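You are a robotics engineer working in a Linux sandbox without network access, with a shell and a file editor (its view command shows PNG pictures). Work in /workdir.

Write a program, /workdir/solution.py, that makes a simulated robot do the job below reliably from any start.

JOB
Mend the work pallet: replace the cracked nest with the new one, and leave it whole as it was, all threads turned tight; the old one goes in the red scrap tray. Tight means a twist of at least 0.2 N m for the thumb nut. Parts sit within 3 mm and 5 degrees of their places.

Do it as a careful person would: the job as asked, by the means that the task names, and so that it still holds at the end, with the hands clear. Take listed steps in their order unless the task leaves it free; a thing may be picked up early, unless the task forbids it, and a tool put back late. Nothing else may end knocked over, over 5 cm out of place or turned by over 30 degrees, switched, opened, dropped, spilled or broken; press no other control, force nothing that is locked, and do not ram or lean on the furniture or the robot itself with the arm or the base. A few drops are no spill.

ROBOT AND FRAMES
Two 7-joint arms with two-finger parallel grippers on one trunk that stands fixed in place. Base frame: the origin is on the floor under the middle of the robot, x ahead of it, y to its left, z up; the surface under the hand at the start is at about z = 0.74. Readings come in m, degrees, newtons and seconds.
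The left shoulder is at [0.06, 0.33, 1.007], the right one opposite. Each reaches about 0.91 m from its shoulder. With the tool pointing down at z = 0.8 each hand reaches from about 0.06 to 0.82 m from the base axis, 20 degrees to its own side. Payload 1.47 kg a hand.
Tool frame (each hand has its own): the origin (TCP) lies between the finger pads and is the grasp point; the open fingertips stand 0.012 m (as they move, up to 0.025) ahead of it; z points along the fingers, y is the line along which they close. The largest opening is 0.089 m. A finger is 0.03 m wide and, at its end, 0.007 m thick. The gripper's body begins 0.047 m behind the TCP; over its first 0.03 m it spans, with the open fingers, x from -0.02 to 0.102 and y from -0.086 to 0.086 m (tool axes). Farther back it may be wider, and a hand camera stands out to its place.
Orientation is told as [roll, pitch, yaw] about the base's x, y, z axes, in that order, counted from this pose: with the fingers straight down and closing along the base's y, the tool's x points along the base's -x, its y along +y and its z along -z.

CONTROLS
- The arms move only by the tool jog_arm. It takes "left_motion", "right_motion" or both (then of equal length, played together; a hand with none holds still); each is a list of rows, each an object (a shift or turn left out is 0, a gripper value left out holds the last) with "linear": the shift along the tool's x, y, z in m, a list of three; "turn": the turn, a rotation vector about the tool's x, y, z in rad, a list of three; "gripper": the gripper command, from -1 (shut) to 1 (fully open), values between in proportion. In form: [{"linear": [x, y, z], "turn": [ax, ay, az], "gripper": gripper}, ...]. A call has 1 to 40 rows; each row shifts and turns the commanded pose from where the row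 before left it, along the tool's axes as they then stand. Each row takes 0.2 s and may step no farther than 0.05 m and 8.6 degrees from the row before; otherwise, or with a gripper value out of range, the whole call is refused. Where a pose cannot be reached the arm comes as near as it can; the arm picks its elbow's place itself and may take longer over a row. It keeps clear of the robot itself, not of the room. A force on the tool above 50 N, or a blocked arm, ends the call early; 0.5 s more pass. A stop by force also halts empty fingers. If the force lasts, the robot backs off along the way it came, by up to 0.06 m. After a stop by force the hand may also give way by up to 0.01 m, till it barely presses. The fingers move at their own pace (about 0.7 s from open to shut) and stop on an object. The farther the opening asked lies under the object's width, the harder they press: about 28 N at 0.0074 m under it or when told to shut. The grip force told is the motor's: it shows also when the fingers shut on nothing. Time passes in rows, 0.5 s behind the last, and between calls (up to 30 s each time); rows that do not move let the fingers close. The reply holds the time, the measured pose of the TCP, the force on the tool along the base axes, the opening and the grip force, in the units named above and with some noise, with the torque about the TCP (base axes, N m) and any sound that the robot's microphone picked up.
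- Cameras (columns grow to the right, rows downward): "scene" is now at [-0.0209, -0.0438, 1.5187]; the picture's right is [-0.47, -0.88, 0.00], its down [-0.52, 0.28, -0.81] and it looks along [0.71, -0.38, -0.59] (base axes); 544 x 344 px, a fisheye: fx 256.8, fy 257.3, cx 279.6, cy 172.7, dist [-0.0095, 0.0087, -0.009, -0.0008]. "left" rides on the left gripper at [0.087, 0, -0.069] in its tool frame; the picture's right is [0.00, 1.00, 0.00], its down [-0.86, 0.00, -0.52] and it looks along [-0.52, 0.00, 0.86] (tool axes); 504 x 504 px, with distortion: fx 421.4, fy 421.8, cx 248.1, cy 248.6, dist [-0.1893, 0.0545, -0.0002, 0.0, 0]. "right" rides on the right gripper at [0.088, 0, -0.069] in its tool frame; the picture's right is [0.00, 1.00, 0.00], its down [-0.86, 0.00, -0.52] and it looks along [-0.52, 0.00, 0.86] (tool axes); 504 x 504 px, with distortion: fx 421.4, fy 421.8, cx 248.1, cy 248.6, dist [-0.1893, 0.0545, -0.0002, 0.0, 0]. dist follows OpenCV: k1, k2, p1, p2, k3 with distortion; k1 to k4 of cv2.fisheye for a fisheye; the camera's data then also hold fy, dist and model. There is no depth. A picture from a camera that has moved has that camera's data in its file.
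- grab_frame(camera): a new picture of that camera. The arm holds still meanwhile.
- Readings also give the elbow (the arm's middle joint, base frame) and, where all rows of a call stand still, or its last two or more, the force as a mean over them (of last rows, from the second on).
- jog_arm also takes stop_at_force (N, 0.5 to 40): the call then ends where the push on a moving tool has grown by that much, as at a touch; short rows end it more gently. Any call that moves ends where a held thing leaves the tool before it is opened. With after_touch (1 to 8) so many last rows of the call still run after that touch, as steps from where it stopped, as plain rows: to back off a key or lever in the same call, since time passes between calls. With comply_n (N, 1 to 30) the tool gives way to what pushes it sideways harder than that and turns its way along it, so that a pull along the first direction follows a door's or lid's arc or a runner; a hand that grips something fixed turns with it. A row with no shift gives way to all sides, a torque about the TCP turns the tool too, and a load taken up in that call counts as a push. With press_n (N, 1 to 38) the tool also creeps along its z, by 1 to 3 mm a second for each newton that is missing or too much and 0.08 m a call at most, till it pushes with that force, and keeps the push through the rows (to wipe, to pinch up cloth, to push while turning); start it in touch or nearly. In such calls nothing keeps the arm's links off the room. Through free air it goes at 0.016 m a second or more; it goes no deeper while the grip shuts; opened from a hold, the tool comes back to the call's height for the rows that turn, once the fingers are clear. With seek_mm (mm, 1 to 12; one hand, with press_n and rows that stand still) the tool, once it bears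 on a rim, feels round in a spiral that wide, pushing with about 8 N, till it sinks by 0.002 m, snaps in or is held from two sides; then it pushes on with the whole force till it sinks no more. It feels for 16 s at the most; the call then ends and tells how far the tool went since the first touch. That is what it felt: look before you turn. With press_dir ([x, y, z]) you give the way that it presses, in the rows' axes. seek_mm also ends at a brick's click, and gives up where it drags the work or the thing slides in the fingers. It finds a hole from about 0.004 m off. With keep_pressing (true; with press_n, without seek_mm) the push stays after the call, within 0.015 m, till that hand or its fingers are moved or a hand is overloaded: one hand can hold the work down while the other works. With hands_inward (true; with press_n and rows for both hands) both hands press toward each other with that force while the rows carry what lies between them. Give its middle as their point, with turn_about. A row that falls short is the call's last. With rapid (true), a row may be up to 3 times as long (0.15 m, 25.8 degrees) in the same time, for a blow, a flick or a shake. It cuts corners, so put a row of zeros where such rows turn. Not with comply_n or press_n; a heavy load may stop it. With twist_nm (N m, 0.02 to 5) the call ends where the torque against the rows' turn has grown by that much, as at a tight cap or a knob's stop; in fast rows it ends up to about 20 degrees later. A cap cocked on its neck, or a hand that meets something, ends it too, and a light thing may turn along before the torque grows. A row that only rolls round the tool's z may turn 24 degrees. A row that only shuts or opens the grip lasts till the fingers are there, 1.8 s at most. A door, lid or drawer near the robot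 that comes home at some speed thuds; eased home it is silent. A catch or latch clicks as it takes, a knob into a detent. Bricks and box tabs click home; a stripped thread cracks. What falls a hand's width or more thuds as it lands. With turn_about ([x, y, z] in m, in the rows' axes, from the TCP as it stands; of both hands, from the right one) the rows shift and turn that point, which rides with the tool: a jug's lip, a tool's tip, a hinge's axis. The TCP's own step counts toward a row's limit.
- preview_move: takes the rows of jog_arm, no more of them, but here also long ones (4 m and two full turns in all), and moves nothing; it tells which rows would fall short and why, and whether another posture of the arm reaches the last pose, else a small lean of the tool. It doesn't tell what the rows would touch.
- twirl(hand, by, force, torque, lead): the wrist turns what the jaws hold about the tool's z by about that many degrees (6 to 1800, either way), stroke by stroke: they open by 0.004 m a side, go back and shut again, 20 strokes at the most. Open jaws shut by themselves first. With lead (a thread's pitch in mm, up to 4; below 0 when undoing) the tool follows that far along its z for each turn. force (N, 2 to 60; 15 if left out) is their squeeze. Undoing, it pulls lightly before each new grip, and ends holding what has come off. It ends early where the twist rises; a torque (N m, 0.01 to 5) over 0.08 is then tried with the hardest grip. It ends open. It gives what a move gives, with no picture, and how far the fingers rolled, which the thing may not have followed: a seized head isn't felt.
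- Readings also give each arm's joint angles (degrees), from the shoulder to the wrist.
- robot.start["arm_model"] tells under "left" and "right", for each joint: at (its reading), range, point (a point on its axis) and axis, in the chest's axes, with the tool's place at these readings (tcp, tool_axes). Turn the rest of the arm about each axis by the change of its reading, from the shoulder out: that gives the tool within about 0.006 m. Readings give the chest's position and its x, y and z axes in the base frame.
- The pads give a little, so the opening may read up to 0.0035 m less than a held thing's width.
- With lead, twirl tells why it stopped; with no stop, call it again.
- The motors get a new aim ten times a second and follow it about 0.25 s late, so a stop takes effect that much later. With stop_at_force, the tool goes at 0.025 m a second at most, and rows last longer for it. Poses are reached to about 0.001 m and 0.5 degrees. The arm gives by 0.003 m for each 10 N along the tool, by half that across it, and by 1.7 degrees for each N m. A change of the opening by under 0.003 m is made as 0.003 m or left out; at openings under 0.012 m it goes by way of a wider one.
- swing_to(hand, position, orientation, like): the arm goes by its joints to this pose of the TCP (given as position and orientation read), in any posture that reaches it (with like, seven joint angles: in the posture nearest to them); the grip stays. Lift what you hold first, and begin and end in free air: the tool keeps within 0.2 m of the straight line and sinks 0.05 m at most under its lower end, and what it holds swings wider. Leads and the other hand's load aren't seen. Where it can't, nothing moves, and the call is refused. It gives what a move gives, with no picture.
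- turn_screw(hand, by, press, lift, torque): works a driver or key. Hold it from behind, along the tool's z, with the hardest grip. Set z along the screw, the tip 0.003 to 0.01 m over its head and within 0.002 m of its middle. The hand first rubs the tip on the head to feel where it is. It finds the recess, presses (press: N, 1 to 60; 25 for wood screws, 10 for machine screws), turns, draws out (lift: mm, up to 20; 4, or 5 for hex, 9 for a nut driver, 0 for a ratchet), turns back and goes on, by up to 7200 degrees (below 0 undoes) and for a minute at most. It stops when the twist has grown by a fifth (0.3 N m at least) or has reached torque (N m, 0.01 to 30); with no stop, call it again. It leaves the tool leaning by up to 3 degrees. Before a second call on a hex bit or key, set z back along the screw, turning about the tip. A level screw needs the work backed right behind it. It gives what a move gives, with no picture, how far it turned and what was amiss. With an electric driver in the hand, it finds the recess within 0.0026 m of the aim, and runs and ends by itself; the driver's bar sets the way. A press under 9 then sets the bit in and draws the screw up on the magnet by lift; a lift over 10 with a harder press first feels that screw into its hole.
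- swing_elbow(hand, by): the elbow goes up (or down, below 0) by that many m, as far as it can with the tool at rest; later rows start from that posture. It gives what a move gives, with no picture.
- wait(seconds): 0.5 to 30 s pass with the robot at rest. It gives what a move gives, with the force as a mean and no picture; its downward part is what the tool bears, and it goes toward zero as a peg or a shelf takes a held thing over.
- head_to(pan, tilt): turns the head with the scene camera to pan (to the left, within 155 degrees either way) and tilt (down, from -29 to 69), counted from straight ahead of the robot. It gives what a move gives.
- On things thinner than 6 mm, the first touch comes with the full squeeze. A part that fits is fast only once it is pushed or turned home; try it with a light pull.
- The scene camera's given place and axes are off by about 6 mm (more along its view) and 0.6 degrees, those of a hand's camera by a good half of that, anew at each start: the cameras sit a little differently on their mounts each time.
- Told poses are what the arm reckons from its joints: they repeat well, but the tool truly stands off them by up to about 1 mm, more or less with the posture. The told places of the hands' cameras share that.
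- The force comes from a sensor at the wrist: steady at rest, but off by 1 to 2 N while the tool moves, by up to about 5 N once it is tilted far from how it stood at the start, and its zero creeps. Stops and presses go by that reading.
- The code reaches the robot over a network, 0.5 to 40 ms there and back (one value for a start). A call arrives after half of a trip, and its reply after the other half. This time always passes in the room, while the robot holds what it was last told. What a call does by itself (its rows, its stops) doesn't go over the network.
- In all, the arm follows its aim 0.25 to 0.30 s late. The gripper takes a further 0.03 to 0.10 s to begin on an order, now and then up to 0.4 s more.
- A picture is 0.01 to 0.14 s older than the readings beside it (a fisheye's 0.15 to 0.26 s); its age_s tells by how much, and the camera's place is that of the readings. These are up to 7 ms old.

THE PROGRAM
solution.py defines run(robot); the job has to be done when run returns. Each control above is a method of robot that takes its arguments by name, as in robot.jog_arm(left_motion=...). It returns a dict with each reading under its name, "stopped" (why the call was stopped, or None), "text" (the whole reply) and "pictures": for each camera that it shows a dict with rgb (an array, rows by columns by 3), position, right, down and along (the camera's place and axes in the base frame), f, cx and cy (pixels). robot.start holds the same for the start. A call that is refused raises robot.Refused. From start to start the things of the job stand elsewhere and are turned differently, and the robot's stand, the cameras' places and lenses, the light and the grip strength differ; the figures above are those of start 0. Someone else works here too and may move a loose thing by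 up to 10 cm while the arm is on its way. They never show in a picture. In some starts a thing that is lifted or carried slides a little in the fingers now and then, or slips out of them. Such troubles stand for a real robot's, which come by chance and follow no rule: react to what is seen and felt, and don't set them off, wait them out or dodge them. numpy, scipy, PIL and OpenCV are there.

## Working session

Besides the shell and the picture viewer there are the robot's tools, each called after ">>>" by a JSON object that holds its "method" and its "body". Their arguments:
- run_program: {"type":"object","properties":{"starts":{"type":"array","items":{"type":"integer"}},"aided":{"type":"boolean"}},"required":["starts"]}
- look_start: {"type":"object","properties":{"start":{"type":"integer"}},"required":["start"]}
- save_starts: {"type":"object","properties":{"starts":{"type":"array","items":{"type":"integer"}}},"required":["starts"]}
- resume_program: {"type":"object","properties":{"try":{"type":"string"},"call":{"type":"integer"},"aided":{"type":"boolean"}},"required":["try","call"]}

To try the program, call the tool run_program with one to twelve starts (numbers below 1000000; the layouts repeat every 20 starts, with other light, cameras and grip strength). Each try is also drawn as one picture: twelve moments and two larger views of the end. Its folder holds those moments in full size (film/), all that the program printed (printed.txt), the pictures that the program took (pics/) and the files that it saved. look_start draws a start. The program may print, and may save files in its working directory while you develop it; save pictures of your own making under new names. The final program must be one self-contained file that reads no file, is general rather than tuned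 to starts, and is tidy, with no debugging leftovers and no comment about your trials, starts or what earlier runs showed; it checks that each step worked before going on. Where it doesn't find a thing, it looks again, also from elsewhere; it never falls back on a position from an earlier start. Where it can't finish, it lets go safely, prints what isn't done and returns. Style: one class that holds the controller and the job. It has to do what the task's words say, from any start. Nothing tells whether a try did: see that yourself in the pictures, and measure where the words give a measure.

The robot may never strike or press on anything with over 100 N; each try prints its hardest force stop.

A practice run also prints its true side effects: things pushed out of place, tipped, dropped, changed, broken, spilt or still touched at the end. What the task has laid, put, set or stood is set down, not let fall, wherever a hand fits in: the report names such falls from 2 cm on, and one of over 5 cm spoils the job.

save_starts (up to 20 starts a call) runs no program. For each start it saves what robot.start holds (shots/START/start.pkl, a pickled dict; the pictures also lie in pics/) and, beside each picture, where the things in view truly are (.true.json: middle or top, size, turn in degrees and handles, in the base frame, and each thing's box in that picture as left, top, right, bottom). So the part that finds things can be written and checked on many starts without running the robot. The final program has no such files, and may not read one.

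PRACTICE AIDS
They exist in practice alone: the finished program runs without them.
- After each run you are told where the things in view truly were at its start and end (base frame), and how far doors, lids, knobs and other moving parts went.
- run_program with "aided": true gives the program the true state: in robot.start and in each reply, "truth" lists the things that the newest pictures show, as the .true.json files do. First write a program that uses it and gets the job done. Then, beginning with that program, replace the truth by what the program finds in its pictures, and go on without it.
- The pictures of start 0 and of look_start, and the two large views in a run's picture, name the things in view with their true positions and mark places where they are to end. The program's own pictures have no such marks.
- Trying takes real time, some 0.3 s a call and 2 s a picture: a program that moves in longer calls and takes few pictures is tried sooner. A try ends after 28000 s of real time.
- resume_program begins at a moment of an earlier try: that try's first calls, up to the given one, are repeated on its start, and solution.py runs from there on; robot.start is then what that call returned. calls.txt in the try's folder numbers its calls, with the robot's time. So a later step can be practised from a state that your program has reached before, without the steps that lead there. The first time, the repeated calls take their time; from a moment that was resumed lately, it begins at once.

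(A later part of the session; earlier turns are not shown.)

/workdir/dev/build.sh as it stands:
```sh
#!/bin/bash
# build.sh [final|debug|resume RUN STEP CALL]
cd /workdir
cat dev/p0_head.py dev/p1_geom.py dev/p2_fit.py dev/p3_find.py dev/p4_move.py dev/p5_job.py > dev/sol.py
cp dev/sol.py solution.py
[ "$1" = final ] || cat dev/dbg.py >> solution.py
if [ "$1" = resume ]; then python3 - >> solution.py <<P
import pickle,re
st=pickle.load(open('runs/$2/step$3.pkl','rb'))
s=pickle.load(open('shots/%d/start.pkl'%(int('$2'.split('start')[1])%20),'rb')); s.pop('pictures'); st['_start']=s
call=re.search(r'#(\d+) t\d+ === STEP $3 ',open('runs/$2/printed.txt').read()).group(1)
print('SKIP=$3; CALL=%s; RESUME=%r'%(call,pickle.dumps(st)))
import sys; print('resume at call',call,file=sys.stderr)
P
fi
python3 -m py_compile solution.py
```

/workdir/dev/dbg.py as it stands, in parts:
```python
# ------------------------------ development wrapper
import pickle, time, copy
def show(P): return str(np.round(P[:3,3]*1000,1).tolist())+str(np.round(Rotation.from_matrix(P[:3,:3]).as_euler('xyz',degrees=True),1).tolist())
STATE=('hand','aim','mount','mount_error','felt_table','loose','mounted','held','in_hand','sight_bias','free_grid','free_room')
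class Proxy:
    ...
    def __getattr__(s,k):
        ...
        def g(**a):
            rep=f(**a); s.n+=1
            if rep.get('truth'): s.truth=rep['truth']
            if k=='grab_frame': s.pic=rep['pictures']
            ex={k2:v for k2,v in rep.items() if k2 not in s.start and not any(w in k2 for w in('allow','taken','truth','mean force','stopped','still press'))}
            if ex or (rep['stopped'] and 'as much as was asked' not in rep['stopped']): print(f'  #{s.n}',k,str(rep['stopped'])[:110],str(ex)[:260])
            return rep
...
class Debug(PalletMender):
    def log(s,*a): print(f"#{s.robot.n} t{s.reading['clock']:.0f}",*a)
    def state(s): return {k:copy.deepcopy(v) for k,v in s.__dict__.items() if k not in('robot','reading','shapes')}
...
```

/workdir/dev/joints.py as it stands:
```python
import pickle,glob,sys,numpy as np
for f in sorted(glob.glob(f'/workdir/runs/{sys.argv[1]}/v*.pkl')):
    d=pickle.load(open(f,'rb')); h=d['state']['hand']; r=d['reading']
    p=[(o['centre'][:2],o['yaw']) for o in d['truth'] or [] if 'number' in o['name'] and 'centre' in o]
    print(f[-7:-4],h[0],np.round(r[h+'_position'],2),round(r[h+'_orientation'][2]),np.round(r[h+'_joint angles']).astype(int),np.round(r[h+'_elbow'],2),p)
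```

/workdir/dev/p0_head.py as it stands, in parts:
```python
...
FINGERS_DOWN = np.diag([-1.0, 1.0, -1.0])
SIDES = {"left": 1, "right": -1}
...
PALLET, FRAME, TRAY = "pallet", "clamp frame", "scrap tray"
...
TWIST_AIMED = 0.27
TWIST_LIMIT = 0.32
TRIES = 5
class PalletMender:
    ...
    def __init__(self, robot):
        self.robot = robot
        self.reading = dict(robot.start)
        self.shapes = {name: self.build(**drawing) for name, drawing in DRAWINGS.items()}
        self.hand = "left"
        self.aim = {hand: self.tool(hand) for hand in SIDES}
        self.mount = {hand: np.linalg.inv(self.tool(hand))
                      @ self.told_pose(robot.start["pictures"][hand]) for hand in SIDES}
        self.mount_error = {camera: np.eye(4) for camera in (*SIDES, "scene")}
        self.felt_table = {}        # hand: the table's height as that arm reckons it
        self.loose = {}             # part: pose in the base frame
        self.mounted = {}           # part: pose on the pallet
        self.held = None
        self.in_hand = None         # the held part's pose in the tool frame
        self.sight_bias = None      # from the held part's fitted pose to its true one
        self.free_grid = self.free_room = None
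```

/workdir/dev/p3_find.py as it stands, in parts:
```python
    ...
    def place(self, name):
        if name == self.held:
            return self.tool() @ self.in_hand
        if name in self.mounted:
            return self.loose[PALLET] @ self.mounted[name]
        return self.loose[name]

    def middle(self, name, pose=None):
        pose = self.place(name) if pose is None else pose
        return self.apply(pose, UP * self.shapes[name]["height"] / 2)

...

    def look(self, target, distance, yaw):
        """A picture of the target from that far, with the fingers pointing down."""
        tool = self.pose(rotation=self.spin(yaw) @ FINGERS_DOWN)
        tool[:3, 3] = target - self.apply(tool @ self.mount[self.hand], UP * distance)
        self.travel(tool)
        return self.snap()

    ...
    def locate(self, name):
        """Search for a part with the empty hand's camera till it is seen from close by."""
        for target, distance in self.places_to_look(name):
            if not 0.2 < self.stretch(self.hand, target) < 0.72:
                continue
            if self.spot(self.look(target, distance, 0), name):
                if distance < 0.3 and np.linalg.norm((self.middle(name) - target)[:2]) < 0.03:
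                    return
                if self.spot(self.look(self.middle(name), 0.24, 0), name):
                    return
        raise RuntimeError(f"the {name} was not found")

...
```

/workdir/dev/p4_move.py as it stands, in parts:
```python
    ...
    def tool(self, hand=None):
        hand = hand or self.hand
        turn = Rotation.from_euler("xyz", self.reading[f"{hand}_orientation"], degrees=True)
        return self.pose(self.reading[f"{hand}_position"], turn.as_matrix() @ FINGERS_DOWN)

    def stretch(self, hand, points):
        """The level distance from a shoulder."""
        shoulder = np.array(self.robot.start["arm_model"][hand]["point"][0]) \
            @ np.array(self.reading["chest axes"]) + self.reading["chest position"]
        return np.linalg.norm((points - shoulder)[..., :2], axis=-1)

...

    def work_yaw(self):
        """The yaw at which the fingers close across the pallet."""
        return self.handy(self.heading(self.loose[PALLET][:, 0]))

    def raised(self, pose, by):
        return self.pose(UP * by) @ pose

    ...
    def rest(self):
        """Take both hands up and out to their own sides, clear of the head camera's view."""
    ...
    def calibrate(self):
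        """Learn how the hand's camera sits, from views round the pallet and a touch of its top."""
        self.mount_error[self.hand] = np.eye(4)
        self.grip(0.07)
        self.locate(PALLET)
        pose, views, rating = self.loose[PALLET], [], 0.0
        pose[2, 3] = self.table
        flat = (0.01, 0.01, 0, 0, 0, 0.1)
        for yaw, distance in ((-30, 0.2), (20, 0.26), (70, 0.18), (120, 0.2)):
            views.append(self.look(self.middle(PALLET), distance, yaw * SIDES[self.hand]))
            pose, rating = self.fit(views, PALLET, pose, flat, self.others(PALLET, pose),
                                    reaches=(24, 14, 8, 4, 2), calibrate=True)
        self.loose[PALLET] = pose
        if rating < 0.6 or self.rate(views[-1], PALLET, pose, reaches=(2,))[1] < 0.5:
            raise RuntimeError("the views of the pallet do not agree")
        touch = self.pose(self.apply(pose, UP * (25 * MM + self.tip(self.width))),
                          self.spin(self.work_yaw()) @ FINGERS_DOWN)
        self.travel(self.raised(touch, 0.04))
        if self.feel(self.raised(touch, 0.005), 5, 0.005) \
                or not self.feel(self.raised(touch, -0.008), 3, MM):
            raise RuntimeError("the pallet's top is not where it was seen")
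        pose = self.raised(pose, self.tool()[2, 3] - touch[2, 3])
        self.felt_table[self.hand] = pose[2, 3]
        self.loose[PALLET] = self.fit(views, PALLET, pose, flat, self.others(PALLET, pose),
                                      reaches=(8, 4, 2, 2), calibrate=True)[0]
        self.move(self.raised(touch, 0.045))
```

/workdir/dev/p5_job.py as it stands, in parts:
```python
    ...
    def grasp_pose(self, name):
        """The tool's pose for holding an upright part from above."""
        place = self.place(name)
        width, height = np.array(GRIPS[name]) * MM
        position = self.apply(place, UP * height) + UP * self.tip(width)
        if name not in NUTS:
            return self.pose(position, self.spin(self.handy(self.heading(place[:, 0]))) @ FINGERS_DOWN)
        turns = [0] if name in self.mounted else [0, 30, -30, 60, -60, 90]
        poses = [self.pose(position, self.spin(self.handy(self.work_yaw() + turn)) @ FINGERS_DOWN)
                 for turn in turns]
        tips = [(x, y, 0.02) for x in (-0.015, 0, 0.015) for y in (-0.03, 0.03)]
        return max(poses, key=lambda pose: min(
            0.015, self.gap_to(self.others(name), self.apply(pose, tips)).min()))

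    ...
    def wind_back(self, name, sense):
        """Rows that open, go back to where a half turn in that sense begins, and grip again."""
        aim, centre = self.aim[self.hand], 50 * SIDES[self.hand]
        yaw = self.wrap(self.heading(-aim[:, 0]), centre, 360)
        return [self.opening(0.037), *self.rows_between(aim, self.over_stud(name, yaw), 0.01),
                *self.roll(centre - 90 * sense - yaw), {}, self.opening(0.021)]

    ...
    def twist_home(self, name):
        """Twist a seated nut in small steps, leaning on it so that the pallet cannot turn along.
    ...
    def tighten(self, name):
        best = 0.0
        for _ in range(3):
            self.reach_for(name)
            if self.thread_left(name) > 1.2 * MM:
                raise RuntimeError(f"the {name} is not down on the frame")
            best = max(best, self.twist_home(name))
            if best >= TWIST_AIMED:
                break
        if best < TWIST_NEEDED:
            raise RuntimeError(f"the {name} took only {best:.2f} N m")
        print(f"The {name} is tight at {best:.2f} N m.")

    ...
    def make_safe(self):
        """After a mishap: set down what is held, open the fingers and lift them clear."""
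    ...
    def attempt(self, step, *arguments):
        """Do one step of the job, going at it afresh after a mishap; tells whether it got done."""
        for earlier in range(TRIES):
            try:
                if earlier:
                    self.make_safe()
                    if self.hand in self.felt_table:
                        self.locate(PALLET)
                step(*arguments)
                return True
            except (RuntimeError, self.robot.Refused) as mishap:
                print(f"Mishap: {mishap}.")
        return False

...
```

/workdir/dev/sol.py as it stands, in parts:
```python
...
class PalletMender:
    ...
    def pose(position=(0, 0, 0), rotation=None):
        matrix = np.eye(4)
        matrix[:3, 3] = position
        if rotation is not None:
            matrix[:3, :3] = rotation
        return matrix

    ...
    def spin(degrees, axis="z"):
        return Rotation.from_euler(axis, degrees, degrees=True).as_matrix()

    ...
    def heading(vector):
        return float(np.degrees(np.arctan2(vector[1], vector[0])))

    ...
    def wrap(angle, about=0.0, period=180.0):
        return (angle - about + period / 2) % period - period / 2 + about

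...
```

```bash
cd /workdir && python3 - <<'P'
def sub(p,*pairs):
    s=open(p).read()
    for a,b in pairs:
        assert s.count(a)==1,(p,a,s.count(a))
        s=s.replace(a,b)
    open(p,'w').write(s)
open('dev/ed.py','w').write('''def sub(p,*pairs):
    p='/workdir/dev/'+p; s=open(p).read()
    for a,b in pairs:
        assert s.count(a)==1,(p,a,s.count(a))
        s=s.replace(a,b)
    open(p,'w').write(s)
def between(p,a,b,new):
    p='/workdir/dev/'+p; s=open(p).read(); i=s.index(a); j=s.index(b,i) if b else len(s)
    open(p,'w').write(s[:i]+new+s[j:])
''')
import sys; sys.path.insert(0,'dev')
from ed import *
between('p4_move.py','    def stretch','    def work_yaw','''    def shoulder(self, hand):
        return np.array(self.robot.start["arm_model"][hand]["point"][0]) \\
            @ np.array(self.reading["chest axes"]) + self.reading["chest position"]

    def stretch(self, hand, points):
        """The level distance from a shoulder."""
        return np.linalg.norm((points - self.shoulder(hand))[..., :2], axis=-1)

    def wrist_yaw(self, point, slack):
        """The yaw at a point that leaves the wrist so many degrees from the end of its range."""
        return self.heading(point - self.shoulder(self.hand)) + slack * SIDES[self.hand]

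    def handy(self, yaw, point=None):
        """The yaw or its opposite, whichever suits the wrist and keeps the camera on the near side."""
        side = SIDES[self.hand]
        return self.wrap(yaw, side * (45 if point is None else max(0, side * self.wrist_yaw(point, 80))))

''')
sub('p4_move.py',
('''        for yaw, distance in ((-30, 0.2), (20, 0.26), (70, 0.18), (120, 0.2)):
            views.append(self.look(self.middle(PALLET), distance, yaw * SIDES[self.hand]))
''','''        for slack, distance in ((15, 0.2), (65, 0.26), (115, 0.18), (165, 0.2)):
            target = self.middle(PALLET)
            views.append(self.look(target, distance, self.wrist_yaw(target, slack)))
'''),
('''                goals[hand] = self.pose((0.34, 0.44 * side, 1.05), FINGERS_DOWN) if stage == "out" \\
                    else self.raised(self.aim[hand], max(0, self.table + 0.16 - self.aim[hand][2, 3]))
''','''                aim = self.aim[hand]
                goals[hand] = self.raised(aim, max(0, self.table + 0.16 - aim[2, 3])) if stage == "up" \\
                    else self.pose((0.34, 0.44 * side, 1.05), self.spin(30 * side) @ FINGERS_DOWN)
'''),
('''            self.aim = {hand: self.tool(hand) for hand in SIDES}

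''','''            self.aim = {hand: self.tool(hand) for hand in SIDES}
        for hand in SIDES:
            joints = self.reading[f"{hand}_joint angles"]
            easy = self.easy_posture.setdefault(hand, joints)
            if np.abs(np.subtract(joints, easy)).max() > 40:
                self.reading.update(self.robot.swing_to(
                    hand=hand, position=self.reading[f"{hand}_position"],
                    orientation=self.reading[f"{hand}_orientation"], like=easy))
                self.aim[hand] = self.tool(hand)

'''))
sub('p0_head.py',('''        self.loose = {} ''','''        self.easy_posture = {}      # hand: its joint angles when it first came to rest
        self.loose = {} '''))
sub('p3_find.py',
('''    def look(self, target, distance, yaw):
        """A picture of the target from that far, with the fingers pointing down."""
''','''    def look(self, target, distance, yaw=None):
        """A picture of the target from that far, with the fingers pointing down."""
        yaw = self.wrist_yaw(target, 35) if yaw is None else yaw
'''),
('self.look(target, distance, 0)','self.look(target, distance)'),
('self.look(self.middle(name), 0.24, 0)','self.look(self.middle(name), 0.24)'))
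sub('p5_job.py',
('''        aim, centre = self.aim[self.hand], 50 * SIDES[self.hand]
''','''        aim, centre = self.aim[self.hand], self.wrist_yaw(self.middle(name), 110)
'''),
('''            return self.pose(position, self.spin(self.handy(self.heading(place[:, 0]))) @ FINGERS_DOWN)
''','''            yaw = self.handy(self.heading(place[:, 0]), None if name == FRAME else position)
            return self.pose(position, self.spin(yaw) @ FINGERS_DOWN)
'''),
('''            best = max(best, self.twist_home(name))
''','''            best = max(best, self.twist_home(name))
            self.locate(PALLET)
'''),
('''                    self.make_safe()
                    if self.hand''','''                    self.make_safe()
                    self.rest()
                    if self.hand'''))
sub('p0_head.py',("TWIST_LIMIT = 0.32","TWIST_LIMIT = 0.31"))
sub('dbg.py',
("import pickle, time, copy\n","""import pickle, time, copy, builtins
LOG=open('log.txt','w',buffering=1) if __name__!='sol' else None
def note(*a): builtins.print(*a,file=LOG)
def print(*a): builtins.print(*a); note(*a)
"""),
("print(f'  #{s.n}'","note(f'  #{s.n}'"),
("""def log(s,*a): print(""","""def log(s,*a): note("""))
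P
dev/build.sh debug
```

```text
(no output)
```

>>> {"method": "run_program", "body": {"starts": [1,4,5,6,7,8,9,10,11,12,14,19], "aided": true}}

```text
start 1: the program ran to its end; ended at 617 s after 331 calls; force stops 0; side effects: none; picture: runs/016_start1/film.png
truly, at the start (base frame, m): number four pallet middle [0.407, -0.056, 0.763], turned -101.0 degrees; new nest middle [0.334, 0.229, 0.755], turned 27.0 degrees; clamp frame middle [0.407, -0.056, 0.77], turned -101.0 degrees; thumb nut middle [0.417, -0.003, 0.787], turned -101.0 degrees; thumb nut middle [0.397, -0.109, 0.787], turned -101.0 degrees; cracked nest middle [0.407, -0.056, 0.775], turned -101.0 degrees; red scrap tray top [0.51, -0.23, 0.744], turned -90.0 degrees; red scrap tray middle [0.51, -0.23, 0.755], turned -90.0 degrees; pallet leaflet middle [0.656, 0.091, 0.873], turned -110.0 degrees
truly, at the end (base frame, m): number four pallet middle [0.424, -0.064, 0.763], turned -97.0 degrees; new nest middle [0.425, -0.064, 0.775], turned -97.0 degrees; clamp frame middle [0.425, -0.065, 0.77], turned -97.0 degrees; thumb nut middle [0.431, -0.01, 0.787], turned -83.0 degrees; thumb nut middle [0.418, -0.117, 0.787], turned -104.0 degrees; cracked nest middle [0.513, -0.232, 0.759], turned -100.0 degrees; red scrap tray top [0.51, -0.23, 0.744], turned -90.0 degrees; red scrap tray middle [0.51, -0.23, 0.755], turned -90.0 degrees
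The first thumb nut is tight at 0.31 N m.
The second thumb nut is tight at 0.31 N m.
The pallet is mended.

start 4: the program ran to its end; ended at 604 s after 316 calls; force stops 0; side effects: none; picture: runs/016_start4/film.png
truly, at the start (base frame, m): number four pallet middle [0.442, 0.118, 0.763], turned -136.0 degrees; new nest middle [0.435, 0.286, 0.755], turned -72.0 degrees; clamp frame middle [0.442, 0.118, 0.77], turned -136.0 degrees; thumb nut middle [0.481, 0.155, 0.787], turned -136.0 degrees; thumb nut middle [0.403, 0.08, 0.787], turned -136.0 degrees; cracked nest middle [0.442, 0.118, 0.775], turned -136.0 degrees; red scrap tray top [0.506, -0.058, 0.744], turned 179.0 degrees; red scrap tray middle [0.506, -0.058, 0.755], turned 179.0 degrees; pallet leaflet middle [0.698, 0.163, 0.873], turned -90.0 degrees
truly, at the end (base frame, m): number four pallet middle [0.443, 0.127, 0.763], turned -133.0 degrees; new nest middle [0.443, 0.127, 0.775], turned -133.0 degrees; clamp frame middle [0.443, 0.127, 0.77], turned -133.0 degrees; thumb nut middle [0.479, 0.167, 0.787], turned -132.0 degrees; thumb nut middle [0.406, 0.088, 0.787], turned -126.0 degrees; cracked nest middle [0.508, -0.058, 0.759], turned -136.0 degrees; red scrap tray top [0.506, -0.058, 0.744], turned 179.0 degrees
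The first thumb nut is tight at 0.30 N m.
The second thumb nut is tight at 0.32 N m.
The pallet is mended.

start 5: the program ran to its end; ended at 680 s after 361 calls; force stops 0; side effects: none; picture: runs/016_start5/film.png
truly, at the start (base frame, m): number four pallet middle [0.488, 0.022, 0.763], turned -112.0 degrees; new nest middle [0.536, 0.227, 0.755], turned 24.0 degrees; clamp frame middle [0.488, 0.022, 0.77], turned -112.0 degrees; thumb nut middle [0.508, 0.072, 0.787], turned -112.0 degrees; thumb nut middle [0.468, -0.028, 0.787], turned -112.0 degrees; cracked nest middle [0.488, 0.022, 0.775], turned -112.0 degrees; red scrap tray top [0.56, -0.18, 0.744], turned -90.0 degrees; red scrap tray middle [0.56, -0.18, 0.755], turned -90.0 degrees
truly, at the end (base frame, m): number four pallet middle [0.498, 0.014, 0.763], turned -110.0 degrees; new nest middle [0.498, 0.014, 0.775], turned 70.0 degrees; clamp frame middle [0.498, 0.014, 0.77], turned -110.0 degrees; thumb nut middle [0.517, 0.065, 0.787], turned -113.0 degrees; thumb nut middle [0.479, -0.036, 0.787], turned -106.0 degrees; cracked nest middle [0.561, -0.18, 0.759], turned -106.0 degrees; red scrap tray top [0.56, -0.18, 0.744], turned -90.0 degrees
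Mishap: the left hand did not get to [ 0.382 -0.13   0.829].
The first thumb nut is tight at 0.31 N m.
Mishap: the second thumb nut slipped out of the fingers.
The second thumb nut is tight at 0.33 N m.
The pallet is mended.

start 6: the program ran to its end; ended at 644 s after 356 calls; force stops 0; side effects: none; picture: runs/016_start6/film.png
truly, at the start (base frame, m): number four pallet middle [0.357, 0.031, 0.763], turned -100.0 degrees; new nest middle [0.508, 0.116, 0.755], turned 143.0 degrees; clamp frame middle [0.357, 0.031, 0.77], turned -100.0 degrees; thumb nut middle [0.367, 0.084, 0.787], turned -100.0 degrees; thumb nut middle [0.348, -0.022, 0.787], turned -100.0 degrees; cracked nest middle [0.357, 0.031, 0.775], turned -100.0 degrees; red scrap tray top [0.46, -0.23, 0.744], turned -90.0 degrees; red scrap tray middle [0.46, -0.23, 0.755], turned -90.0 degrees; pallet leaflet middle [0.714, 0.098, 0.873], turned -95.0 degrees
truly, at the end (base frame, m): number four pallet middle [0.38, 0.026, 0.763], turned -87.0 degrees; new nest middle [0.38, 0.025, 0.775], turned 93.0 degrees; clamp frame middle [0.381, 0.025, 0.77], turned -87.0 degrees; thumb nut middle [0.377, 0.08, 0.787], turned -81.0 degrees; thumb nut middle [0.383, -0.028, 0.787], turned 94.0 degrees; cracked nest middle [0.464, -0.23, 0.759], turned -93.0 degrees; red scrap tray top [0.46, -0.23, 0.744], turned -90.0 degrees; red scrap tray middle [0.46, -0.23, 0.755], turned -90.0 degrees
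The first thumb nut is tight at 0.30 N m.
The second thumb nut is tight at 0.34 N m.
The pallet is mended.

start 7: the program ran to its end; ended at 327 s after 164 calls; force stops 0; side effects: none; picture: runs/016_start7/film.png
truly, at the start (base frame, m): number four pallet middle [0.365, -0.091, 0.763], turned -84.0 degrees; new nest middle [0.463, 0.08, 0.755], turned 160.0 degrees; clamp frame middle [0.365, -0.091, 0.77], turned -84.0 degrees; thumb nut middle [0.359, -0.038, 0.787], turned -84.0 degrees; thumb nut middle [0.371, -0.145, 0.787], turned -84.0 degrees; cracked nest middle [0.365, -0.091, 0.775], turned -84.0 degrees; red scrap tray top [0.46, -0.28, 0.744], turned -90.0 degrees; red scrap tray middle [0.46, -0.28, 0.755], turned -90.0 degrees; pallet leaflet middle [0.677, -0.024, 0.873], turned -101.0 degrees
truly, at the end (base frame, m): number four pallet middle [0.367, -0.089, 0.763], turned -84.0 degrees; new nest middle [0.463, 0.08, 0.755], turned 160.0 degrees; clamp frame middle [0.258, -0.128, 0.745], turned -84.0 degrees; thumb nut middle [0.346, 0.063, 0.752], turned -50.0 degrees; thumb nut middle [0.266, 0.037, 0.752], turned -51.0 degrees; cracked nest middle [0.367, -0.089, 0.775], turned -84.0 degrees; red scrap tray top [0.46, -0.28, 0.744], turned -90.0 degrees; red scrap tray middle [0.46, -0.28, 0.755], turned -90.0 degrees
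Mishap: the right hand did not get to [ 0.324 -0.07   0.916].
Mishap: the right hand did not get to [ 0.324 -0.07   0.916].
Mishap: the right hand did not get to [ 0.324 -0.07   0.916].
Mishap: the right hand did not get to [ 0.324 -0.07   0.916].
Mishap: the right hand did not get to [ 0.324 -0.07   0.916].
Not done: put the cracked nest in the scrap tray; fit the new nest; fit the clamp frame; screw the first thumb nut tight; screw the second thumb nut tight; check the pallet

start 8: the program ran to its end; ended at 658 s after 386 calls; force stops 0; side effects: none; picture: runs/016_start8/film.png
truly, at the start (base frame, m): number four pallet middle [0.33, 0.121, 0.763], turned -100.0 degrees; new nest middle [0.442, 0.105, 0.755], turned -100.0 degrees; clamp frame middle [0.33, 0.121, 0.77], turned -100.0 degrees; thumb nut middle [0.339, 0.174, 0.787], turned -100.0 degrees; thumb nut middle [0.321, 0.068, 0.787], turned -100.0 degrees; cracked nest middle [0.33, 0.121, 0.775], turned -100.0 degrees; red scrap tray top [0.421, -0.089, 0.744], turned -180.0 degrees; red scrap tray middle [0.421, -0.089, 0.755], turned -180.0 degrees; pallet leaflet middle [0.687, 0.147, 0.873], turned -95.0 degrees
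truly, at the end (base frame, m): number four pallet middle [0.339, 0.118, 0.763], turned -106.0 degrees; new nest middle [0.338, 0.118, 0.775], turned -106.0 degrees; clamp frame middle [0.338, 0.117, 0.77], turned -106.0 degrees; thumb nut middle [0.325, -0.078, 0.754], turned 28.0 degrees; thumb nut middle [0.324, 0.066, 0.787], turned -101.0 degrees; cracked nest middle [0.423, -0.088, 0.759], turned -99.0 degrees; red scrap tray top [0.425, -0.089, 0.744], turned 180.0 degrees
The first thumb nut is tight at 0.29 N m.
Mishap: the second thumb nut slipped out of the fingers.
Mishap: the second thumb nut does not stay in one place.
Mishap: the second thumb nut does not stay in one place.
Mishap: the second thumb nut does not stay in one place.
Mishap: the second thumb nut does not stay in one place.
Not done: screw the second thumb nut tight; check the pallet

start 9: the program ran to its end; ended at 639 s after 349 calls; force stops 0; side effects: none; picture: runs/016_start9/film.png
truly, at the start (base frame, m): number four pallet middle [0.37, -0.023, 0.763], turned -103.0 degrees; new nest middle [0.505, 0.018, 0.755], turned 3.0 degrees; clamp frame middle [0.37, -0.023, 0.77], turned -103.0 degrees; thumb nut middle [0.381, 0.03, 0.787], turned -103.0 degrees; thumb nut middle [0.358, -0.076, 0.787], turned -103.0 degrees; cracked nest middle [0.37, -0.023, 0.775], turned -103.0 degrees; red scrap tray top [0.46, -0.28, 0.744], turned -90.0 degrees; pallet leaflet middle [0.676, 0.083, 0.873], turned -94.0 degrees; red scrap tray middle [0.46, -0.28, 0.755], turned -90.0 degrees
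truly, at the end (base frame, m): number four pallet middle [0.39, -0.021, 0.763], turned -99.0 degrees; new nest middle [0.391, -0.02, 0.775], turned -99.0 degrees; clamp frame middle [0.391, -0.02, 0.77], turned -99.0 degrees; thumb nut middle [0.399, 0.033, 0.787], turned -85.0 degrees; thumb nut middle [0.382, -0.074, 0.787], turned -100.0 degrees; cracked nest middle [0.461, -0.278, 0.759], turned -102.0 degrees; red scrap tray top [0.46, -0.28, 0.744], turned -90.0 degrees; red scrap tray middle [0.46, -0.28, 0.755], turned -90.0 degrees
The first thumb nut is tight at 0.32 N m.
The second thumb nut is tight at 0.32 N m.
The pallet is mended.

start 10: the program ran to its end; ended at 662 s after 348 calls; force stops 0; side effects: none; picture: runs/016_start10/film.png
truly, at the start (base frame, m): number four pallet middle [0.572, -0.042, 0.763], turned -95.0 degrees; new nest middle [0.498, 0.248, 0.755], turned 144.0 degrees; clamp frame middle [0.572, -0.042, 0.77], turned -95.0 degrees; thumb nut middle [0.577, 0.012, 0.787], turned -95.0 degrees; thumb nut middle [0.567, -0.096, 0.787], turned -95.0 degrees; cracked nest middle [0.572, -0.042, 0.775], turned -95.0 degrees; red scrap tray top [0.56, -0.23, 0.744], turned -90.0 degrees; red scrap tray middle [0.56, -0.23, 0.755], turned -90.0 degrees; pallet leaflet middle [0.775, 0.103, 0.873], turned -82.0 degrees
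truly, at the end (base frame, m): number four pallet middle [0.574, -0.056, 0.763], turned -97.0 degrees; new nest middle [0.574, -0.057, 0.775], turned 83.0 degrees; clamp frame middle [0.573, -0.056, 0.77], turned -97.0 degrees; thumb nut middle [0.58, -0.002, 0.787], turned -75.0 degrees; thumb nut middle [0.568, -0.11, 0.787], turned -99.0 degrees; cracked nest middle [0.561, -0.229, 0.759], turned -92.0 degrees; red scrap tray top [0.56, -0.23, 0.744], turned -90.0 degrees; red scrap tray middle [0.56, -0.23, 0.755], turned -90.0 degrees
The first thumb nut is tight at 0.31 N m.
The second thumb nut is tight at 0.32 N m.
The pallet is mended.

start 11: the program ran to its end; ended at 665 s after 355 calls; force stops 0; side effects: none; picture: runs/016_start11/film.png
truly, at the start (base frame, m): number four pallet middle [0.372, -0.024, 0.763], turned -120.0 degrees; new nest middle [0.544, 0.173, 0.755], turned 145.0 degrees; clamp frame middle [0.372, -0.024, 0.77], turned -120.0 degrees; thumb nut middle [0.399, 0.023, 0.787], turned -120.0 degrees; thumb nut middle [0.345, -0.071, 0.787], turned -120.0 degrees; cracked nest middle [0.372, -0.024, 0.775], turned -120.0 degrees; red scrap tray top [0.393, -0.208, 0.744], turned 100.0 degrees; red scrap tray middle [0.393, -0.208, 0.755], turned 100.0 degrees; pallet leaflet middle [0.721, -0.147, 0.873], turned -74.0 degrees
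truly, at the end (base frame, m): number four pallet middle [0.377, -0.033, 0.763], turned -122.0 degrees; new nest middle [0.377, -0.033, 0.775], turned 58.0 degrees; clamp frame middle [0.377, -0.034, 0.77], turned -122.0 degrees; thumb nut middle [0.406, 0.013, 0.787], turned -114.0 degrees; thumb nut middle [0.348, -0.079, 0.787], turned 89.0 degrees; cracked nest middle [0.394, -0.208, 0.759], turned -120.0 degrees; red scrap tray top [0.393, -0.208, 0.744], turned 100.0 degrees; red scrap tray middle [0.393, -0.208, 0.755], turned 100.0 degrees
Mishap: the left hand did not get to [ 0.372 -0.026  0.825].
Mishap: the clamp frame slipped out of the fingers.
The first thumb nut is tight at 0.32 N m.
The second thumb nut is tight at 0.31 N m.
The pallet is mended.

start 12: the program ran to its end; ended at 449 s after 257 calls; force stops 0; side effects: none; picture: runs/016_start12/film.png
truly, at the start (base frame, m): number four pallet middle [0.463, 0.13, 0.763], turned -76.0 degrees; new nest middle [0.44, -0.02, 0.755], turned -58.0 degrees; clamp frame middle [0.463, 0.13, 0.77], turned -76.0 degrees; thumb nut middle [0.45, 0.183, 0.787], turned -76.0 degrees; thumb nut middle [0.475, 0.078, 0.787], turned -76.0 degrees; cracked nest middle [0.463, 0.13, 0.775], turned -76.0 degrees; red scrap tray top [0.499, -0.173, 0.744], turned 85.0 degrees; red scrap tray middle [0.499, -0.173, 0.755], turned 85.0 degrees; pallet leaflet middle [0.771, -0.018, 0.873], turned -97.0 degrees
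truly, at the end (base frame, m): number four pallet middle [0.46, 0.13, 0.763], turned -76.0 degrees; new nest middle [0.439, -0.02, 0.755], turned -58.0 degrees; clamp frame middle [0.489, 0.019, 0.773], turned -92.0 degrees; thumb nut middle [0.318, 0.204, 0.752], turned -45.0 degrees; thumb nut middle [0.326, 0.125, 0.752], turned -45.0 degrees; cracked nest middle [0.477, 0.023, 0.758], turned -73.0 degrees; red scrap tray top [0.499, -0.173, 0.744], turned 85.0 degrees; red scrap tray middle [0.499, -0.173, 0.755], turned 85.0 degrees
Mishap: the clamp frame is stuck.
Mishap: the clamp frame slipped out of the fingers.
Mishap: the fingers met something on the way to the cracked nest.
Mishap: the fingers met something on the way to the cracked nest.
Mishap: the cracked nest is not seen between the fingers.
Mishap: the cracked nest slipped out of the fingers.
Mishap: the cracked nest does not stay in one place.
Not done: put the cracked nest in the scrap tray; fit the new nest; fit the clamp frame; screw the first thumb nut tight; screw the second thumb nut tight; check the pallet

start 14: the program ran to its end; ended at 649 s after 346 calls; force stops 0; side effects: none; picture: runs/016_start14/film.png
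truly, at the start (base frame, m): number four pallet middle [0.358, -0.014, 0.763], turned -68.0 degrees; new nest middle [0.403, 0.157, 0.755], turned 101.0 degrees; clamp frame middle [0.358, -0.014, 0.77], turned -68.0 degrees; thumb nut middle [0.337, 0.036, 0.787], turned -68.0 degrees; thumb nut middle [0.378, -0.064, 0.787], turned -68.0 degrees; cracked nest middle [0.358, -0.014, 0.775], turned -68.0 degrees; red scrap tray top [0.46, -0.28, 0.744], turned -90.0 degrees; red scrap tray middle [0.46, -0.28, 0.755], turned -90.0 degrees; pallet leaflet middle [0.711, -0.057, 0.873], turned -82.0 degrees
truly, at the end (base frame, m): number four pallet middle [0.371, -0.009, 0.763], turned -73.0 degrees; new nest middle [0.371, -0.009, 0.775], turned 107.0 degrees; clamp frame middle [0.371, -0.01, 0.77], turned -73.0 degrees; thumb nut middle [0.355, 0.043, 0.787], turned -67.0 degrees; thumb nut middle [0.387, -0.061, 0.787], turned -64.0 degrees; cracked nest middle [0.461, -0.279, 0.759], turned -66.0 degrees; red scrap tray top [0.46, -0.28, 0.744], turned -90.0 degrees; red scrap tray middle [0.46, -0.28, 0.755], turned -90.0 degrees
The first thumb nut is tight at 0.31 N m.
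The second thumb nut is tight at 0.32 N m.
The pallet is mended.

start 19: the program ran to its end; ended at 310 s after 151 calls; force stops 0; side effects: p4 nest worn is still touched; picture: runs/016_start19/film.png
truly, at the start (base frame, m): number four pallet middle [0.34, 0.043, 0.763], turned -127.0 degrees; new nest middle [0.482, 0.188, 0.755], turned -108.0 degrees; clamp frame middle [0.34, 0.043, 0.77], turned -127.0 degrees; thumb nut middle [0.373, 0.086, 0.787], turned -127.0 degrees; thumb nut middle [0.308, 0.0, 0.787], turned -127.0 degrees; cracked nest middle [0.34, 0.043, 0.775], turned -127.0 degrees; red scrap tray top [0.46, -0.18, 0.744], turned -90.0 degrees; red scrap tray middle [0.46, -0.18, 0.755], turned -90.0 degrees; pallet leaflet middle [0.645, 0.093, 0.873], turned -92.0 degrees
truly, at the end (base frame, m): number four pallet middle [0.341, 0.044, 0.763], turned -127.0 degrees; new nest middle [0.482, 0.188, 0.755], turned -108.0 degrees; clamp frame middle [0.285, -0.156, 0.745], turned -127.0 degrees; thumb nut middle [0.309, 0.186, 0.752], turned -92.0 degrees; thumb nut middle [0.256, 0.127, 0.752], turned 81.0 degrees; cracked nest middle [0.369, -0.005, 0.81], turned -87.0 degrees; red scrap tray top [0.46, -0.18, 0.744], turned -90.0 degrees; red scrap tray middle [0.46, -0.18, 0.755], turned -90.0 degrees; pallet leaflet middle [0.645, 0.093, 0.873], turned -92.0 degrees
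Mishap: the right hand did not get to [ 0.461 -0.179  0.83 ].
Mishap: the right hand did not get to [ 0.248 -0.067  0.821].
Mishap: the right hand did not get to [ 0.248 -0.067  0.821].
Mishap: the right hand did not get to [ 0.248 -0.067  0.821].
Mishap: the right hand did not get to [ 0.248 -0.067  0.821].
Mishap: the right hand did not get to [ 0.248 -0.067  0.821].
Not done: put the cracked nest in the scrap tray; fit the new nest; fit the clamp frame; screw the first thumb nut tight; screw the second thumb nut tight; check the pallet
```

```bash
cd /workdir; for i in 5 7 11 19; do echo == $i; grep -B3 -m2 "did not get to" runs/016_start$i/log.txt | cut -c1-250; done; for i in 1 4 5 6 8 9 10 11 12 14; do grep -h "^  #" runs/016_start$i/log.txt | grep -v "torque grew" | cut -c1-230 | sed "s/^/$i/" | head -n 5; done; python3 dev/joints.py 016_start19 | tail -n 9;  python3 dev/joints.py 016_start7 | tail -n 3
```

```text
== 5
#175 t339 home new nest True [0.94] [-0.4, -0.1, 0.1][-0.1, -0.3, 0.1] [([0.494, 0.019], 0.76, 73.0, 0)]
#175 t339 === STEP 6 put_on ('clamp frame',) cpu 6.0
  #177 jog_arm None {'left hand out of reach, approached as far as the arm can': 'row 5 (row 5: joint 1 at its end (1 is at the shoulder); short by 0.006 m and 0.0 degrees)'}
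Mishap: the left hand did not get to [ 0.382 -0.13   0.829].
== 7
#117 t262 === STEP 4 scrap ('cracked nest',) cpu 3.3
#122 t271 spot pallet True [1.0] [366.7, -91.4, 742.6][0.0, 0.0, 95.5] [([0.367, -0.089], 0.74, -84.0, 0)]
  #125 jog_arm None {'right hand out of reach, approached as far as the arm can': "row 5 (row 5: the arm would meet the robot's body; short by 0.006 m and 5.0 degrees)"}
Mishap: the right hand did not get to [ 0.324 -0.07   0.916].
#131 t282 spot pallet True [1.0] [366.8, -91.8, 742.7][0.0, 0.0, 95.5] [([0.367, -0.089], 0.74, -84.0, 0)]
  #134 jog_arm None {'right hand out of reach, approached as far as the arm can': "row 5 (row 5: the arm would meet the robot's body; short by 0.006 m and 5.0 degrees)"}
Mishap: the right hand did not get to [ 0.324 -0.07   0.916].
== 11
#157 t318 spot clamp frame True [0.82] [367.4, 214.8, 740.0][0.0, 0.0, 59.9] [([0.367, 0.216], 0.74, -120.0, 0)]
#162 t323 took clamp frame [0.81, 0.84] [-0.0, -0.3, 24.7][179.8, 0.0, -179.8] bias [0.2, 0.0, -0.5][0.0, 0.0, 0.0] w 0.0521 27.6
  #163 jog_arm stopped in row 9 (left hand): the held thing left the tool; the commanded pose is now the measured one {}
Mishap: the left hand did not get to [ 0.372 -0.026  0.825].
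== 19
#140 t298 spot cracked nest True [0.97] [-0.6, 0.4, 20.0][0.0, 0.0, -0.0] [([0.341, 0.044], 0.76, -127.0, 0)]
#145 t304 took cracked nest [0.97, 0.88] [0.5, 0.9, 35.4][-179.9, -0.1, 179.9] bias [-0.1, 0.0, 0.2][0.0, 0.0, 0.0] w 0.0321 27.4
  #146 jog_arm None {'right hand out of reach, approached as far as the arm can': 'row 8 (row 8: joint 7 at its end (1 is at the shoulder); short by 0.011 m and 8.0 degrees)'}
Mishap: the right hand did not get to [ 0.461 -0.179  0.83 ].
  #147 jog_arm None {'right hand out of reach, approached as far as the arm can': 'row 1 (row 1: joint 7 at its end (1 is at the shoulder); short by 0.008 m and 8.0 degrees)'}
Mishap: the right hand did not get to [ 0.248 -0.067  0.821].
5  #177 jog_arm None {'left hand out of reach, approached as far as the arm can': 'row 5 (row 5: joint 1 at its end (1 is at the shoulder); short by 0.006 m and 0.0 degrees)'}
5  #282 jog_arm stopped in row 4 (left hand): the held thing left the tool; the commanded pose is now the measured one {}
8  #270 jog_arm stopped in row 9 (left hand): the held thing left the tool; the commanded pose is now the measured one {}
11  #163 jog_arm stopped in row 9 (left hand): the held thing left the tool; the commanded pose is now the measured one {}
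12  #109 jog_arm stopped in row 7 (left hand): the held thing left the tool; the commanded pose is now the measured one {}
12  #110 jog_arm stopped in row 5 (left hand): the held thing left the tool; the commanded pose is now the measured one {}
12  #188 jog_arm stopped in row 9 (right hand): the held thing left the tool; the commanded pose is now the measured one {}
118 l [ 0.29 -0.16  0.8 ] 53 [ 43  27  24 112 -15  43 -52] [0.18 0.19 1.25] [([0.341, 0.044], -127.0)]
123 r [0.31 0.03 0.9 ] 18 [  89    0  -33  130    0   51 -142] [ 0.09 -0.29  1.3 ] [([0.341, 0.044], -127.0)]
125 r [0.34 0.04 0.86] 38 [  85    7  -33  128    6   47 -169] [ 0.09 -0.25  1.29] [([0.341, 0.044], -127.0)]
127 r [0.3  0.06 0.92] -12 [  88    1  -30  125    0   54 -110] [ 0.09 -0.28  1.3 ] [([0.341, 0.044], -127.0)]
129 r [0.34 0.05 0.85] -62 [ 84  13 -31 124   9  45 -71] [ 0.1  -0.22  1.28] [([0.341, 0.044], -127.0)]
131 r [0.35 0.07 0.87] -112 [ 91  14 -39 120  12  49 -24] [ 0.09 -0.22  1.28] [([0.341, 0.044], -127.0)]
137 r [ 0.43 -0.18  0.9 ] -16 [  79  -13  -56  137  -14   52 -132] [ 0.1  -0.37  1.3 ] [([0.341, 0.044], -127.0)]
140 r [0.34 0.05 0.83] 53 [  33   13   20  127   -6   41 -175] [ 0.14 -0.25  1.28] [([0.341, 0.044], -127.0)]
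144 r [0.34 0.04 0.8 ] 53 [  34   16   20  129  -10   36 -173] [ 0.16 -0.24  1.27] [([0.341, 0.044], -127.0)]
151 r [ 0.35 -0.1   0.86] 23 [-55 -85  74 138  74  97 142] [-0.07 -0.06  1.05] [([0.367, -0.089], -84.0)]
158 r [ 0.33 -0.09  0.9 ] 3 [-52 -87  67 139  70 103 164] [-0.08 -0.07  1.04] [([0.367, -0.089], -84.0)]
160 r [ 0.35 -0.1   0.86] 23 [-55 -85  73 139  74  97 142] [-0.07 -0.06  1.05] [([0.367, -0.089], -84.0)]
```

```bash
cd /workdir; python3 dev/joints.py 016_start6 | sed -n '7,80p' | awk '{k=$(NF-2) $(NF-1) $NF; if(k!=p){print last; print $0}; p=k; last=$0}' | uniq | cut -c1-130
```

```text
022 l [ 0.35 -0.02  0.84] 80 [ 45   8   6 130  -2  42 -48] [0.12 0.26 1.29] [([0.357, 0.031], -100.0)]
064 l [0.37 0.08 0.84] 80 [ 41  -2  -2 143  -1  39 -61] [0.09 0.3  1.3 ] [([0.357, 0.031], -100.0)]
086 l [0.37 0.08 0.84] 80 [ 22  -3  17 143   1  40 -62] [0.09 0.3  1.3 ] [([0.365, 0.029], -93.0)]
140 r [0.37 0.03 0.83] -94 [ 87  15 -38 126  14  42 -46] [ 0.1  -0.22  1.28] [([0.365, 0.029], -93.0)]
144 r [0.37 0.03 0.8 ] -93 [ 84  19 -35 128  18  38 -50] [ 0.1  -0.2   1.27] [([0.366, 0.029], -93.0)]
168 r [0.37 0.03 0.83] -93 [ 93  16 -44 126  16  43 -49] [ 0.09 -0.21  1.28] [([0.366, 0.029], -93.0)]
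174 r [0.37 0.03 0.83] -93 [ 91  16 -42 126  16  43 -49] [ 0.09 -0.21  1.28] [([0.367, 0.029], -93.0)]
215 r [ 0.37 -0.03  0.84] -94 [ 85   5 -40 135   5  41 -45] [ 0.1  -0.27  1.3 ] [([0.367, 0.029], -93.0)]
230 r [ 0.37 -0.03  0.84] -93 [ 73   5 -28 136   4  40 -45] [ 0.11 -0.27  1.29] [([0.368, 0.028], -93.0)]
241 r [ 0.37 -0.03  0.84] -93 [ 75   5 -30 135   4  40 -45] [ 0.1  -0.27  1.3 ] [([0.369, 0.027], -93.0)]
276 r [0.33 0.02 0.9 ] 14 [  69    0  -17  129    0   51 -142] [ 0.09 -0.29  1.3 ] [([0.37, 0.028], -94.0)]
286 r [0.38 0.08 0.84] -94 [ 68  19 -16 115   7  47 -38] [ 0.13 -0.2   1.27] [([0.37, 0.028], -94.0)]
292 r [0.37 0.08 0.85] -94 [ 66  18 -14 115   5  48 -37] [ 0.13 -0.21  1.27] [([0.379, 0.028], -86.0)]
295 r [0.38 0.08 0.84] -86 [ 65  19 -13 115   5  47 -44] [ 0.13 -0.21  1.27] [([0.379, 0.028], -86.0)]
310 r [0.38 0.08 0.84] -87 [ 60  19  -8 116   4  46 -43] [ 0.14 -0.21  1.27] [([0.379, 0.026], -86.0)]
321 r [0.38 0.08 0.84] -87 [ 59  18  -7 116   3  45 -43] [ 0.14 -0.21  1.27] [([0.38, 0.024], -86.0)]
350 r [0.34 0.02 0.9 ] 13 [  50    0    1  129    0   50 -142] [ 0.09 -0.29  1.3 ] [([0.38, 0.026], -87.0)]
```

```bash
cd /workdir; grep -E "^ *#(6[0-9]|7[0-9]|8[0-6]|28[0-9]|29[0-5]) " runs/016_start6/log.txt | cut -c1-210; python3 dev/joints.py 016_start7 | sed -n '19,28p'; grep -n -v "jog_arm\|grab" runs/016_start7/calls.txt; python3 dev/joints.py 016_start5 | sed -n '1,2p;18,20p;30,42p'; grep -n -v "jog_arm\|grab" runs/016_start5/calls.txt
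```

```text
#61 t136 spot first thumb nut True [0.98] [306.6, 187.8, 740.0][0.0, 0.0, 70.3] [([0.367, 0.084], 0.775, -100.0, 0), ([0.306, 0.188], 0.74, 104.0, 0)]
#61 t136 === STEP 2 take_off ('second thumb nut',) cpu 2.0
#64 t138 spot pallet True [0.96] [357.6, 30.3, 740.0][0.0, 0.0, 79.9] [([0.357, 0.031], 0.74, -100.0, 0)]
#64 t138 spot second thumb nut True [0.96] [54.2, -0.1, 35.0][0.0, 0.0, 0.0] [([0.367, 0.084], 0.775, -100.0, 0), ([0.306, 0.188], 0.74, 104.0, 0)]
#69 t144   jog 6 [6] False [0.3683, 0.0824, 0.8172] 94.6 F [-0.8, 0.4, 5.3] Mz 0.0 w 0.0266
#86 t224 spot pallet True [0.98] [365.9, 27.8, 740.0][0.0, 0.0, 86.4] [([0.365, 0.029], 0.74, -93.0, 0)]
#86 t224 spot second thumb nut True [0.95] [54.3, -0.2, 41.3][0.0, 0.0, -0.0] [([0.369, 0.083], 0.781, -64.0, 0), ([0.306, 0.188], 0.74, 104.0, 0)]
#284 t507 took second thumb nut [0.9, 0.88] [-0.3, -0.7, 36.9][-180.0, 0.2, 9.8] bias [-0.2, -0.0, -0.2][0.0, 0.0, 0.0] w 0.0281 27.7
#286 t510 held second thumb nut [0.91] [-0.4, -0.7, 37.1][-180.0, 0.2, 9.8] [([0.376, 0.082], 0.807, -63.0, 0), ([0.367, -0.026], 0.775, 87.0, 0)]
#286 t510 spot pallet True [0.96] [370.0, 27.1, 740.0][0.0, 0.0, 86.0] [([0.37, 0.028], 0.74, -94.0, 0)]
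#288 t513   touch [-0.7  0.5  5.7]
#289 t516   jog 11 [5] False [0.3754, 0.0822, 0.8175] -94.2 F [-1.2, -0.2, 5.1] Mz -0.01 w 0.0281
#292 t518 spot pallet True [0.88] [379.1, 27.6, 740.0][0.0, 0.0, 93.4] [([0.379, 0.028], 0.74, -86.0, 0)]
#292 t518 home second thumb nut True [0.88] [0.1, 0.0, -0.7][0.0, 0.0, 0.0] [([0.375, 0.082], 0.781, -65.0, 0), ([0.383, -0.025], 0.775, 95.0, 0)]
#295 t520 spot pallet True [0.98] [378.9, 27.4, 740.0][0.0, 0.0, 93.3] [([0.379, 0.028], 0.74, -86.0, 0)]
#295 t520 spot second thumb nut True [0.85] [54.2, -0.0, 41.0][0.0, 0.0, -0.0] [([0.375, 0.082], 0.781, -65.0, 0), ([0.383, -0.025], 0.775, 95.0, 0)]
111 l [ 0.26 -0.13  0.81] 96 [ 66  18   1 122   0  40 -17] [0.12 0.2  1.27] [([0.367, -0.089], -84.0)]
117 l [ 0.26 -0.13  0.8 ] 96 [ 65  20   1 121  -1  40 -16] [0.12 0.19 1.27] [([0.367, -0.089], -84.0)]
122 r [ 0.33 -0.09  0.9 ] 3 [-42 -62  70 140  57  80 173] [-0.1  -0.13  1.16] [([0.367, -0.089], -84.0)]
124 r [ 0.35 -0.1   0.87] 23 [-46 -56  77 140  58  72 152] [-0.07 -0.12  1.18] [([0.367, -0.089], -84.0)]
131 r [ 0.33 -0.09  0.9 ] 3 [-52 -87  67 139  70 103 164] [-0.08 -0.07  1.04] [([0.367, -0.089], -84.0)]
133 r [ 0.35 -0.1   0.87] 23 [-54 -85  73 139  74  97 142] [-0.07 -0.06  1.05] [([0.367, -0.089], -84.0)]
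140 r [ 0.33 -0.09  0.89] 3 [-52 -87  67 139  70 102 164] [-0.08 -0.07  1.04] [([0.367, -0.089], -84.0)]
142 r [ 0.35 -0.1   0.87] 23 [-55 -85  73 138  74  97 142] [-0.07 -0.06  1.05] [([0.367, -0.089], -84.0)]
149 r [ 0.33 -0.09  0.89] 2 [-52 -87  68 138  70 102 164] [-0.08 -0.07  1.04] [([0.367, -0.089], -84.0)]
151 r [ 0.35 -0.1   0.86] 23 [-55 -85  74 138  74  97 142] [-0.07 -0.06  1.05] [([0.367, -0.089], -84.0)]
2:2 4.0 s head_to
3:3 5.0 s wait
004 l [0.34 0.44 1.05] 30 [  48  -57  -43  132  -35   96 -132] [-0.06  0.52  1.2 ] [([0.488, 0.022], -112.0)]
007 l [0.46 0.03 0.9 ] 0 [  90   18  -57  116   19   56 -156] [0.1  0.21 1.28] [([0.488, 0.022], -112.0)]
108 l [0.49 0.02 0.79] 73 [ 75  35 -44 111  32  47 -93] [0.14 0.15 1.23] [([0.493, 0.02], -107.0)]
111 l [ 0.38 -0.13  0.81] 73 [ 91  36 -41 105  30  51 -71] [0.09 0.13 1.22] [([0.493, 0.02], -107.0)]
117 l [ 0.38 -0.13  0.8 ] 73 [ 90  37 -40 105  30  50 -71] [0.09 0.12 1.22] [([0.493, 0.02], -107.0)]
147 r [ 0.56 -0.18  0.83] -107 [ 60  28 -47 114  28  50 -75] [ 0.18 -0.2   1.25] [([0.494, 0.019], -107.0)]
153 r [ 0.56 -0.18  0.82] -107 [ 59  29 -46 115  30  48 -78] [ 0.18 -0.2   1.25] [([0.494, 0.019], -107.0)]
158 l [0.55 0.23 0.83] 20 [ 123  -60  -97  116  -65   72 -107] [0.24 0.52 1.15] [([0.494, 0.019], -107.0)]
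160 l [0.53 0.18 0.83] 24 [130 -59 -98 116 -64  71 -97] [0.26 0.49 1.15] [([0.494, 0.019], -107.0)]
164 l [0.53 0.18 0.78] 25 [ 132  -62 -104  116  -69   67  -95] [0.28 0.49 1.13] [([0.494, 0.019], -107.0)]
167 l [0.49 0.02 0.83] 73 [ 155  -53 -105  109  -57   66  -35] [0.3  0.39 1.17] [([0.494, 0.019], -107.0)]
169 l [0.5  0.02 0.83] 73 [ 155  -53 -105  108  -56   67  -36] [0.3  0.39 1.17] [([0.494, 0.019], -107.0)]
175 l [0.49 0.02 0.83] 73 [ 154  -54 -105  108  -57   66  -35] [0.3  0.39 1.17] [([0.494, 0.019], -107.0)]
184 l [0.46 0.02 0.89] 0 [  91   20  -58  115   20   56 -156] [0.1  0.2  1.27] [([0.494, 0.019], -107.0)]
187 l [ 0.38 -0.13  0.83] 73 [102  42 -57 103  42  58 -78] [0.06 0.11 1.21] [([0.494, 0.019], -107.0)]
191 l [ 0.38 -0.13  0.77] 73 [ 99  48 -52 104  47  52 -81] [0.06 0.09 1.18] [([0.494, 0.019], -107.0)]
194 l [0.49 0.02 0.83] 73 [ 88  39 -60 110  41  56 -98] [0.11 0.13 1.22] [([0.494, 0.019], -107.0)]
199 l [0.49 0.02 0.82] 74 [ 88  40 -60 110  42  56 -98] [0.11 0.13 1.22] [([0.493, 0.019], -107.0)]
2:2 3.6 s head_to
3:3 4.6 s wait
182:182 352.1 s swing_to
```

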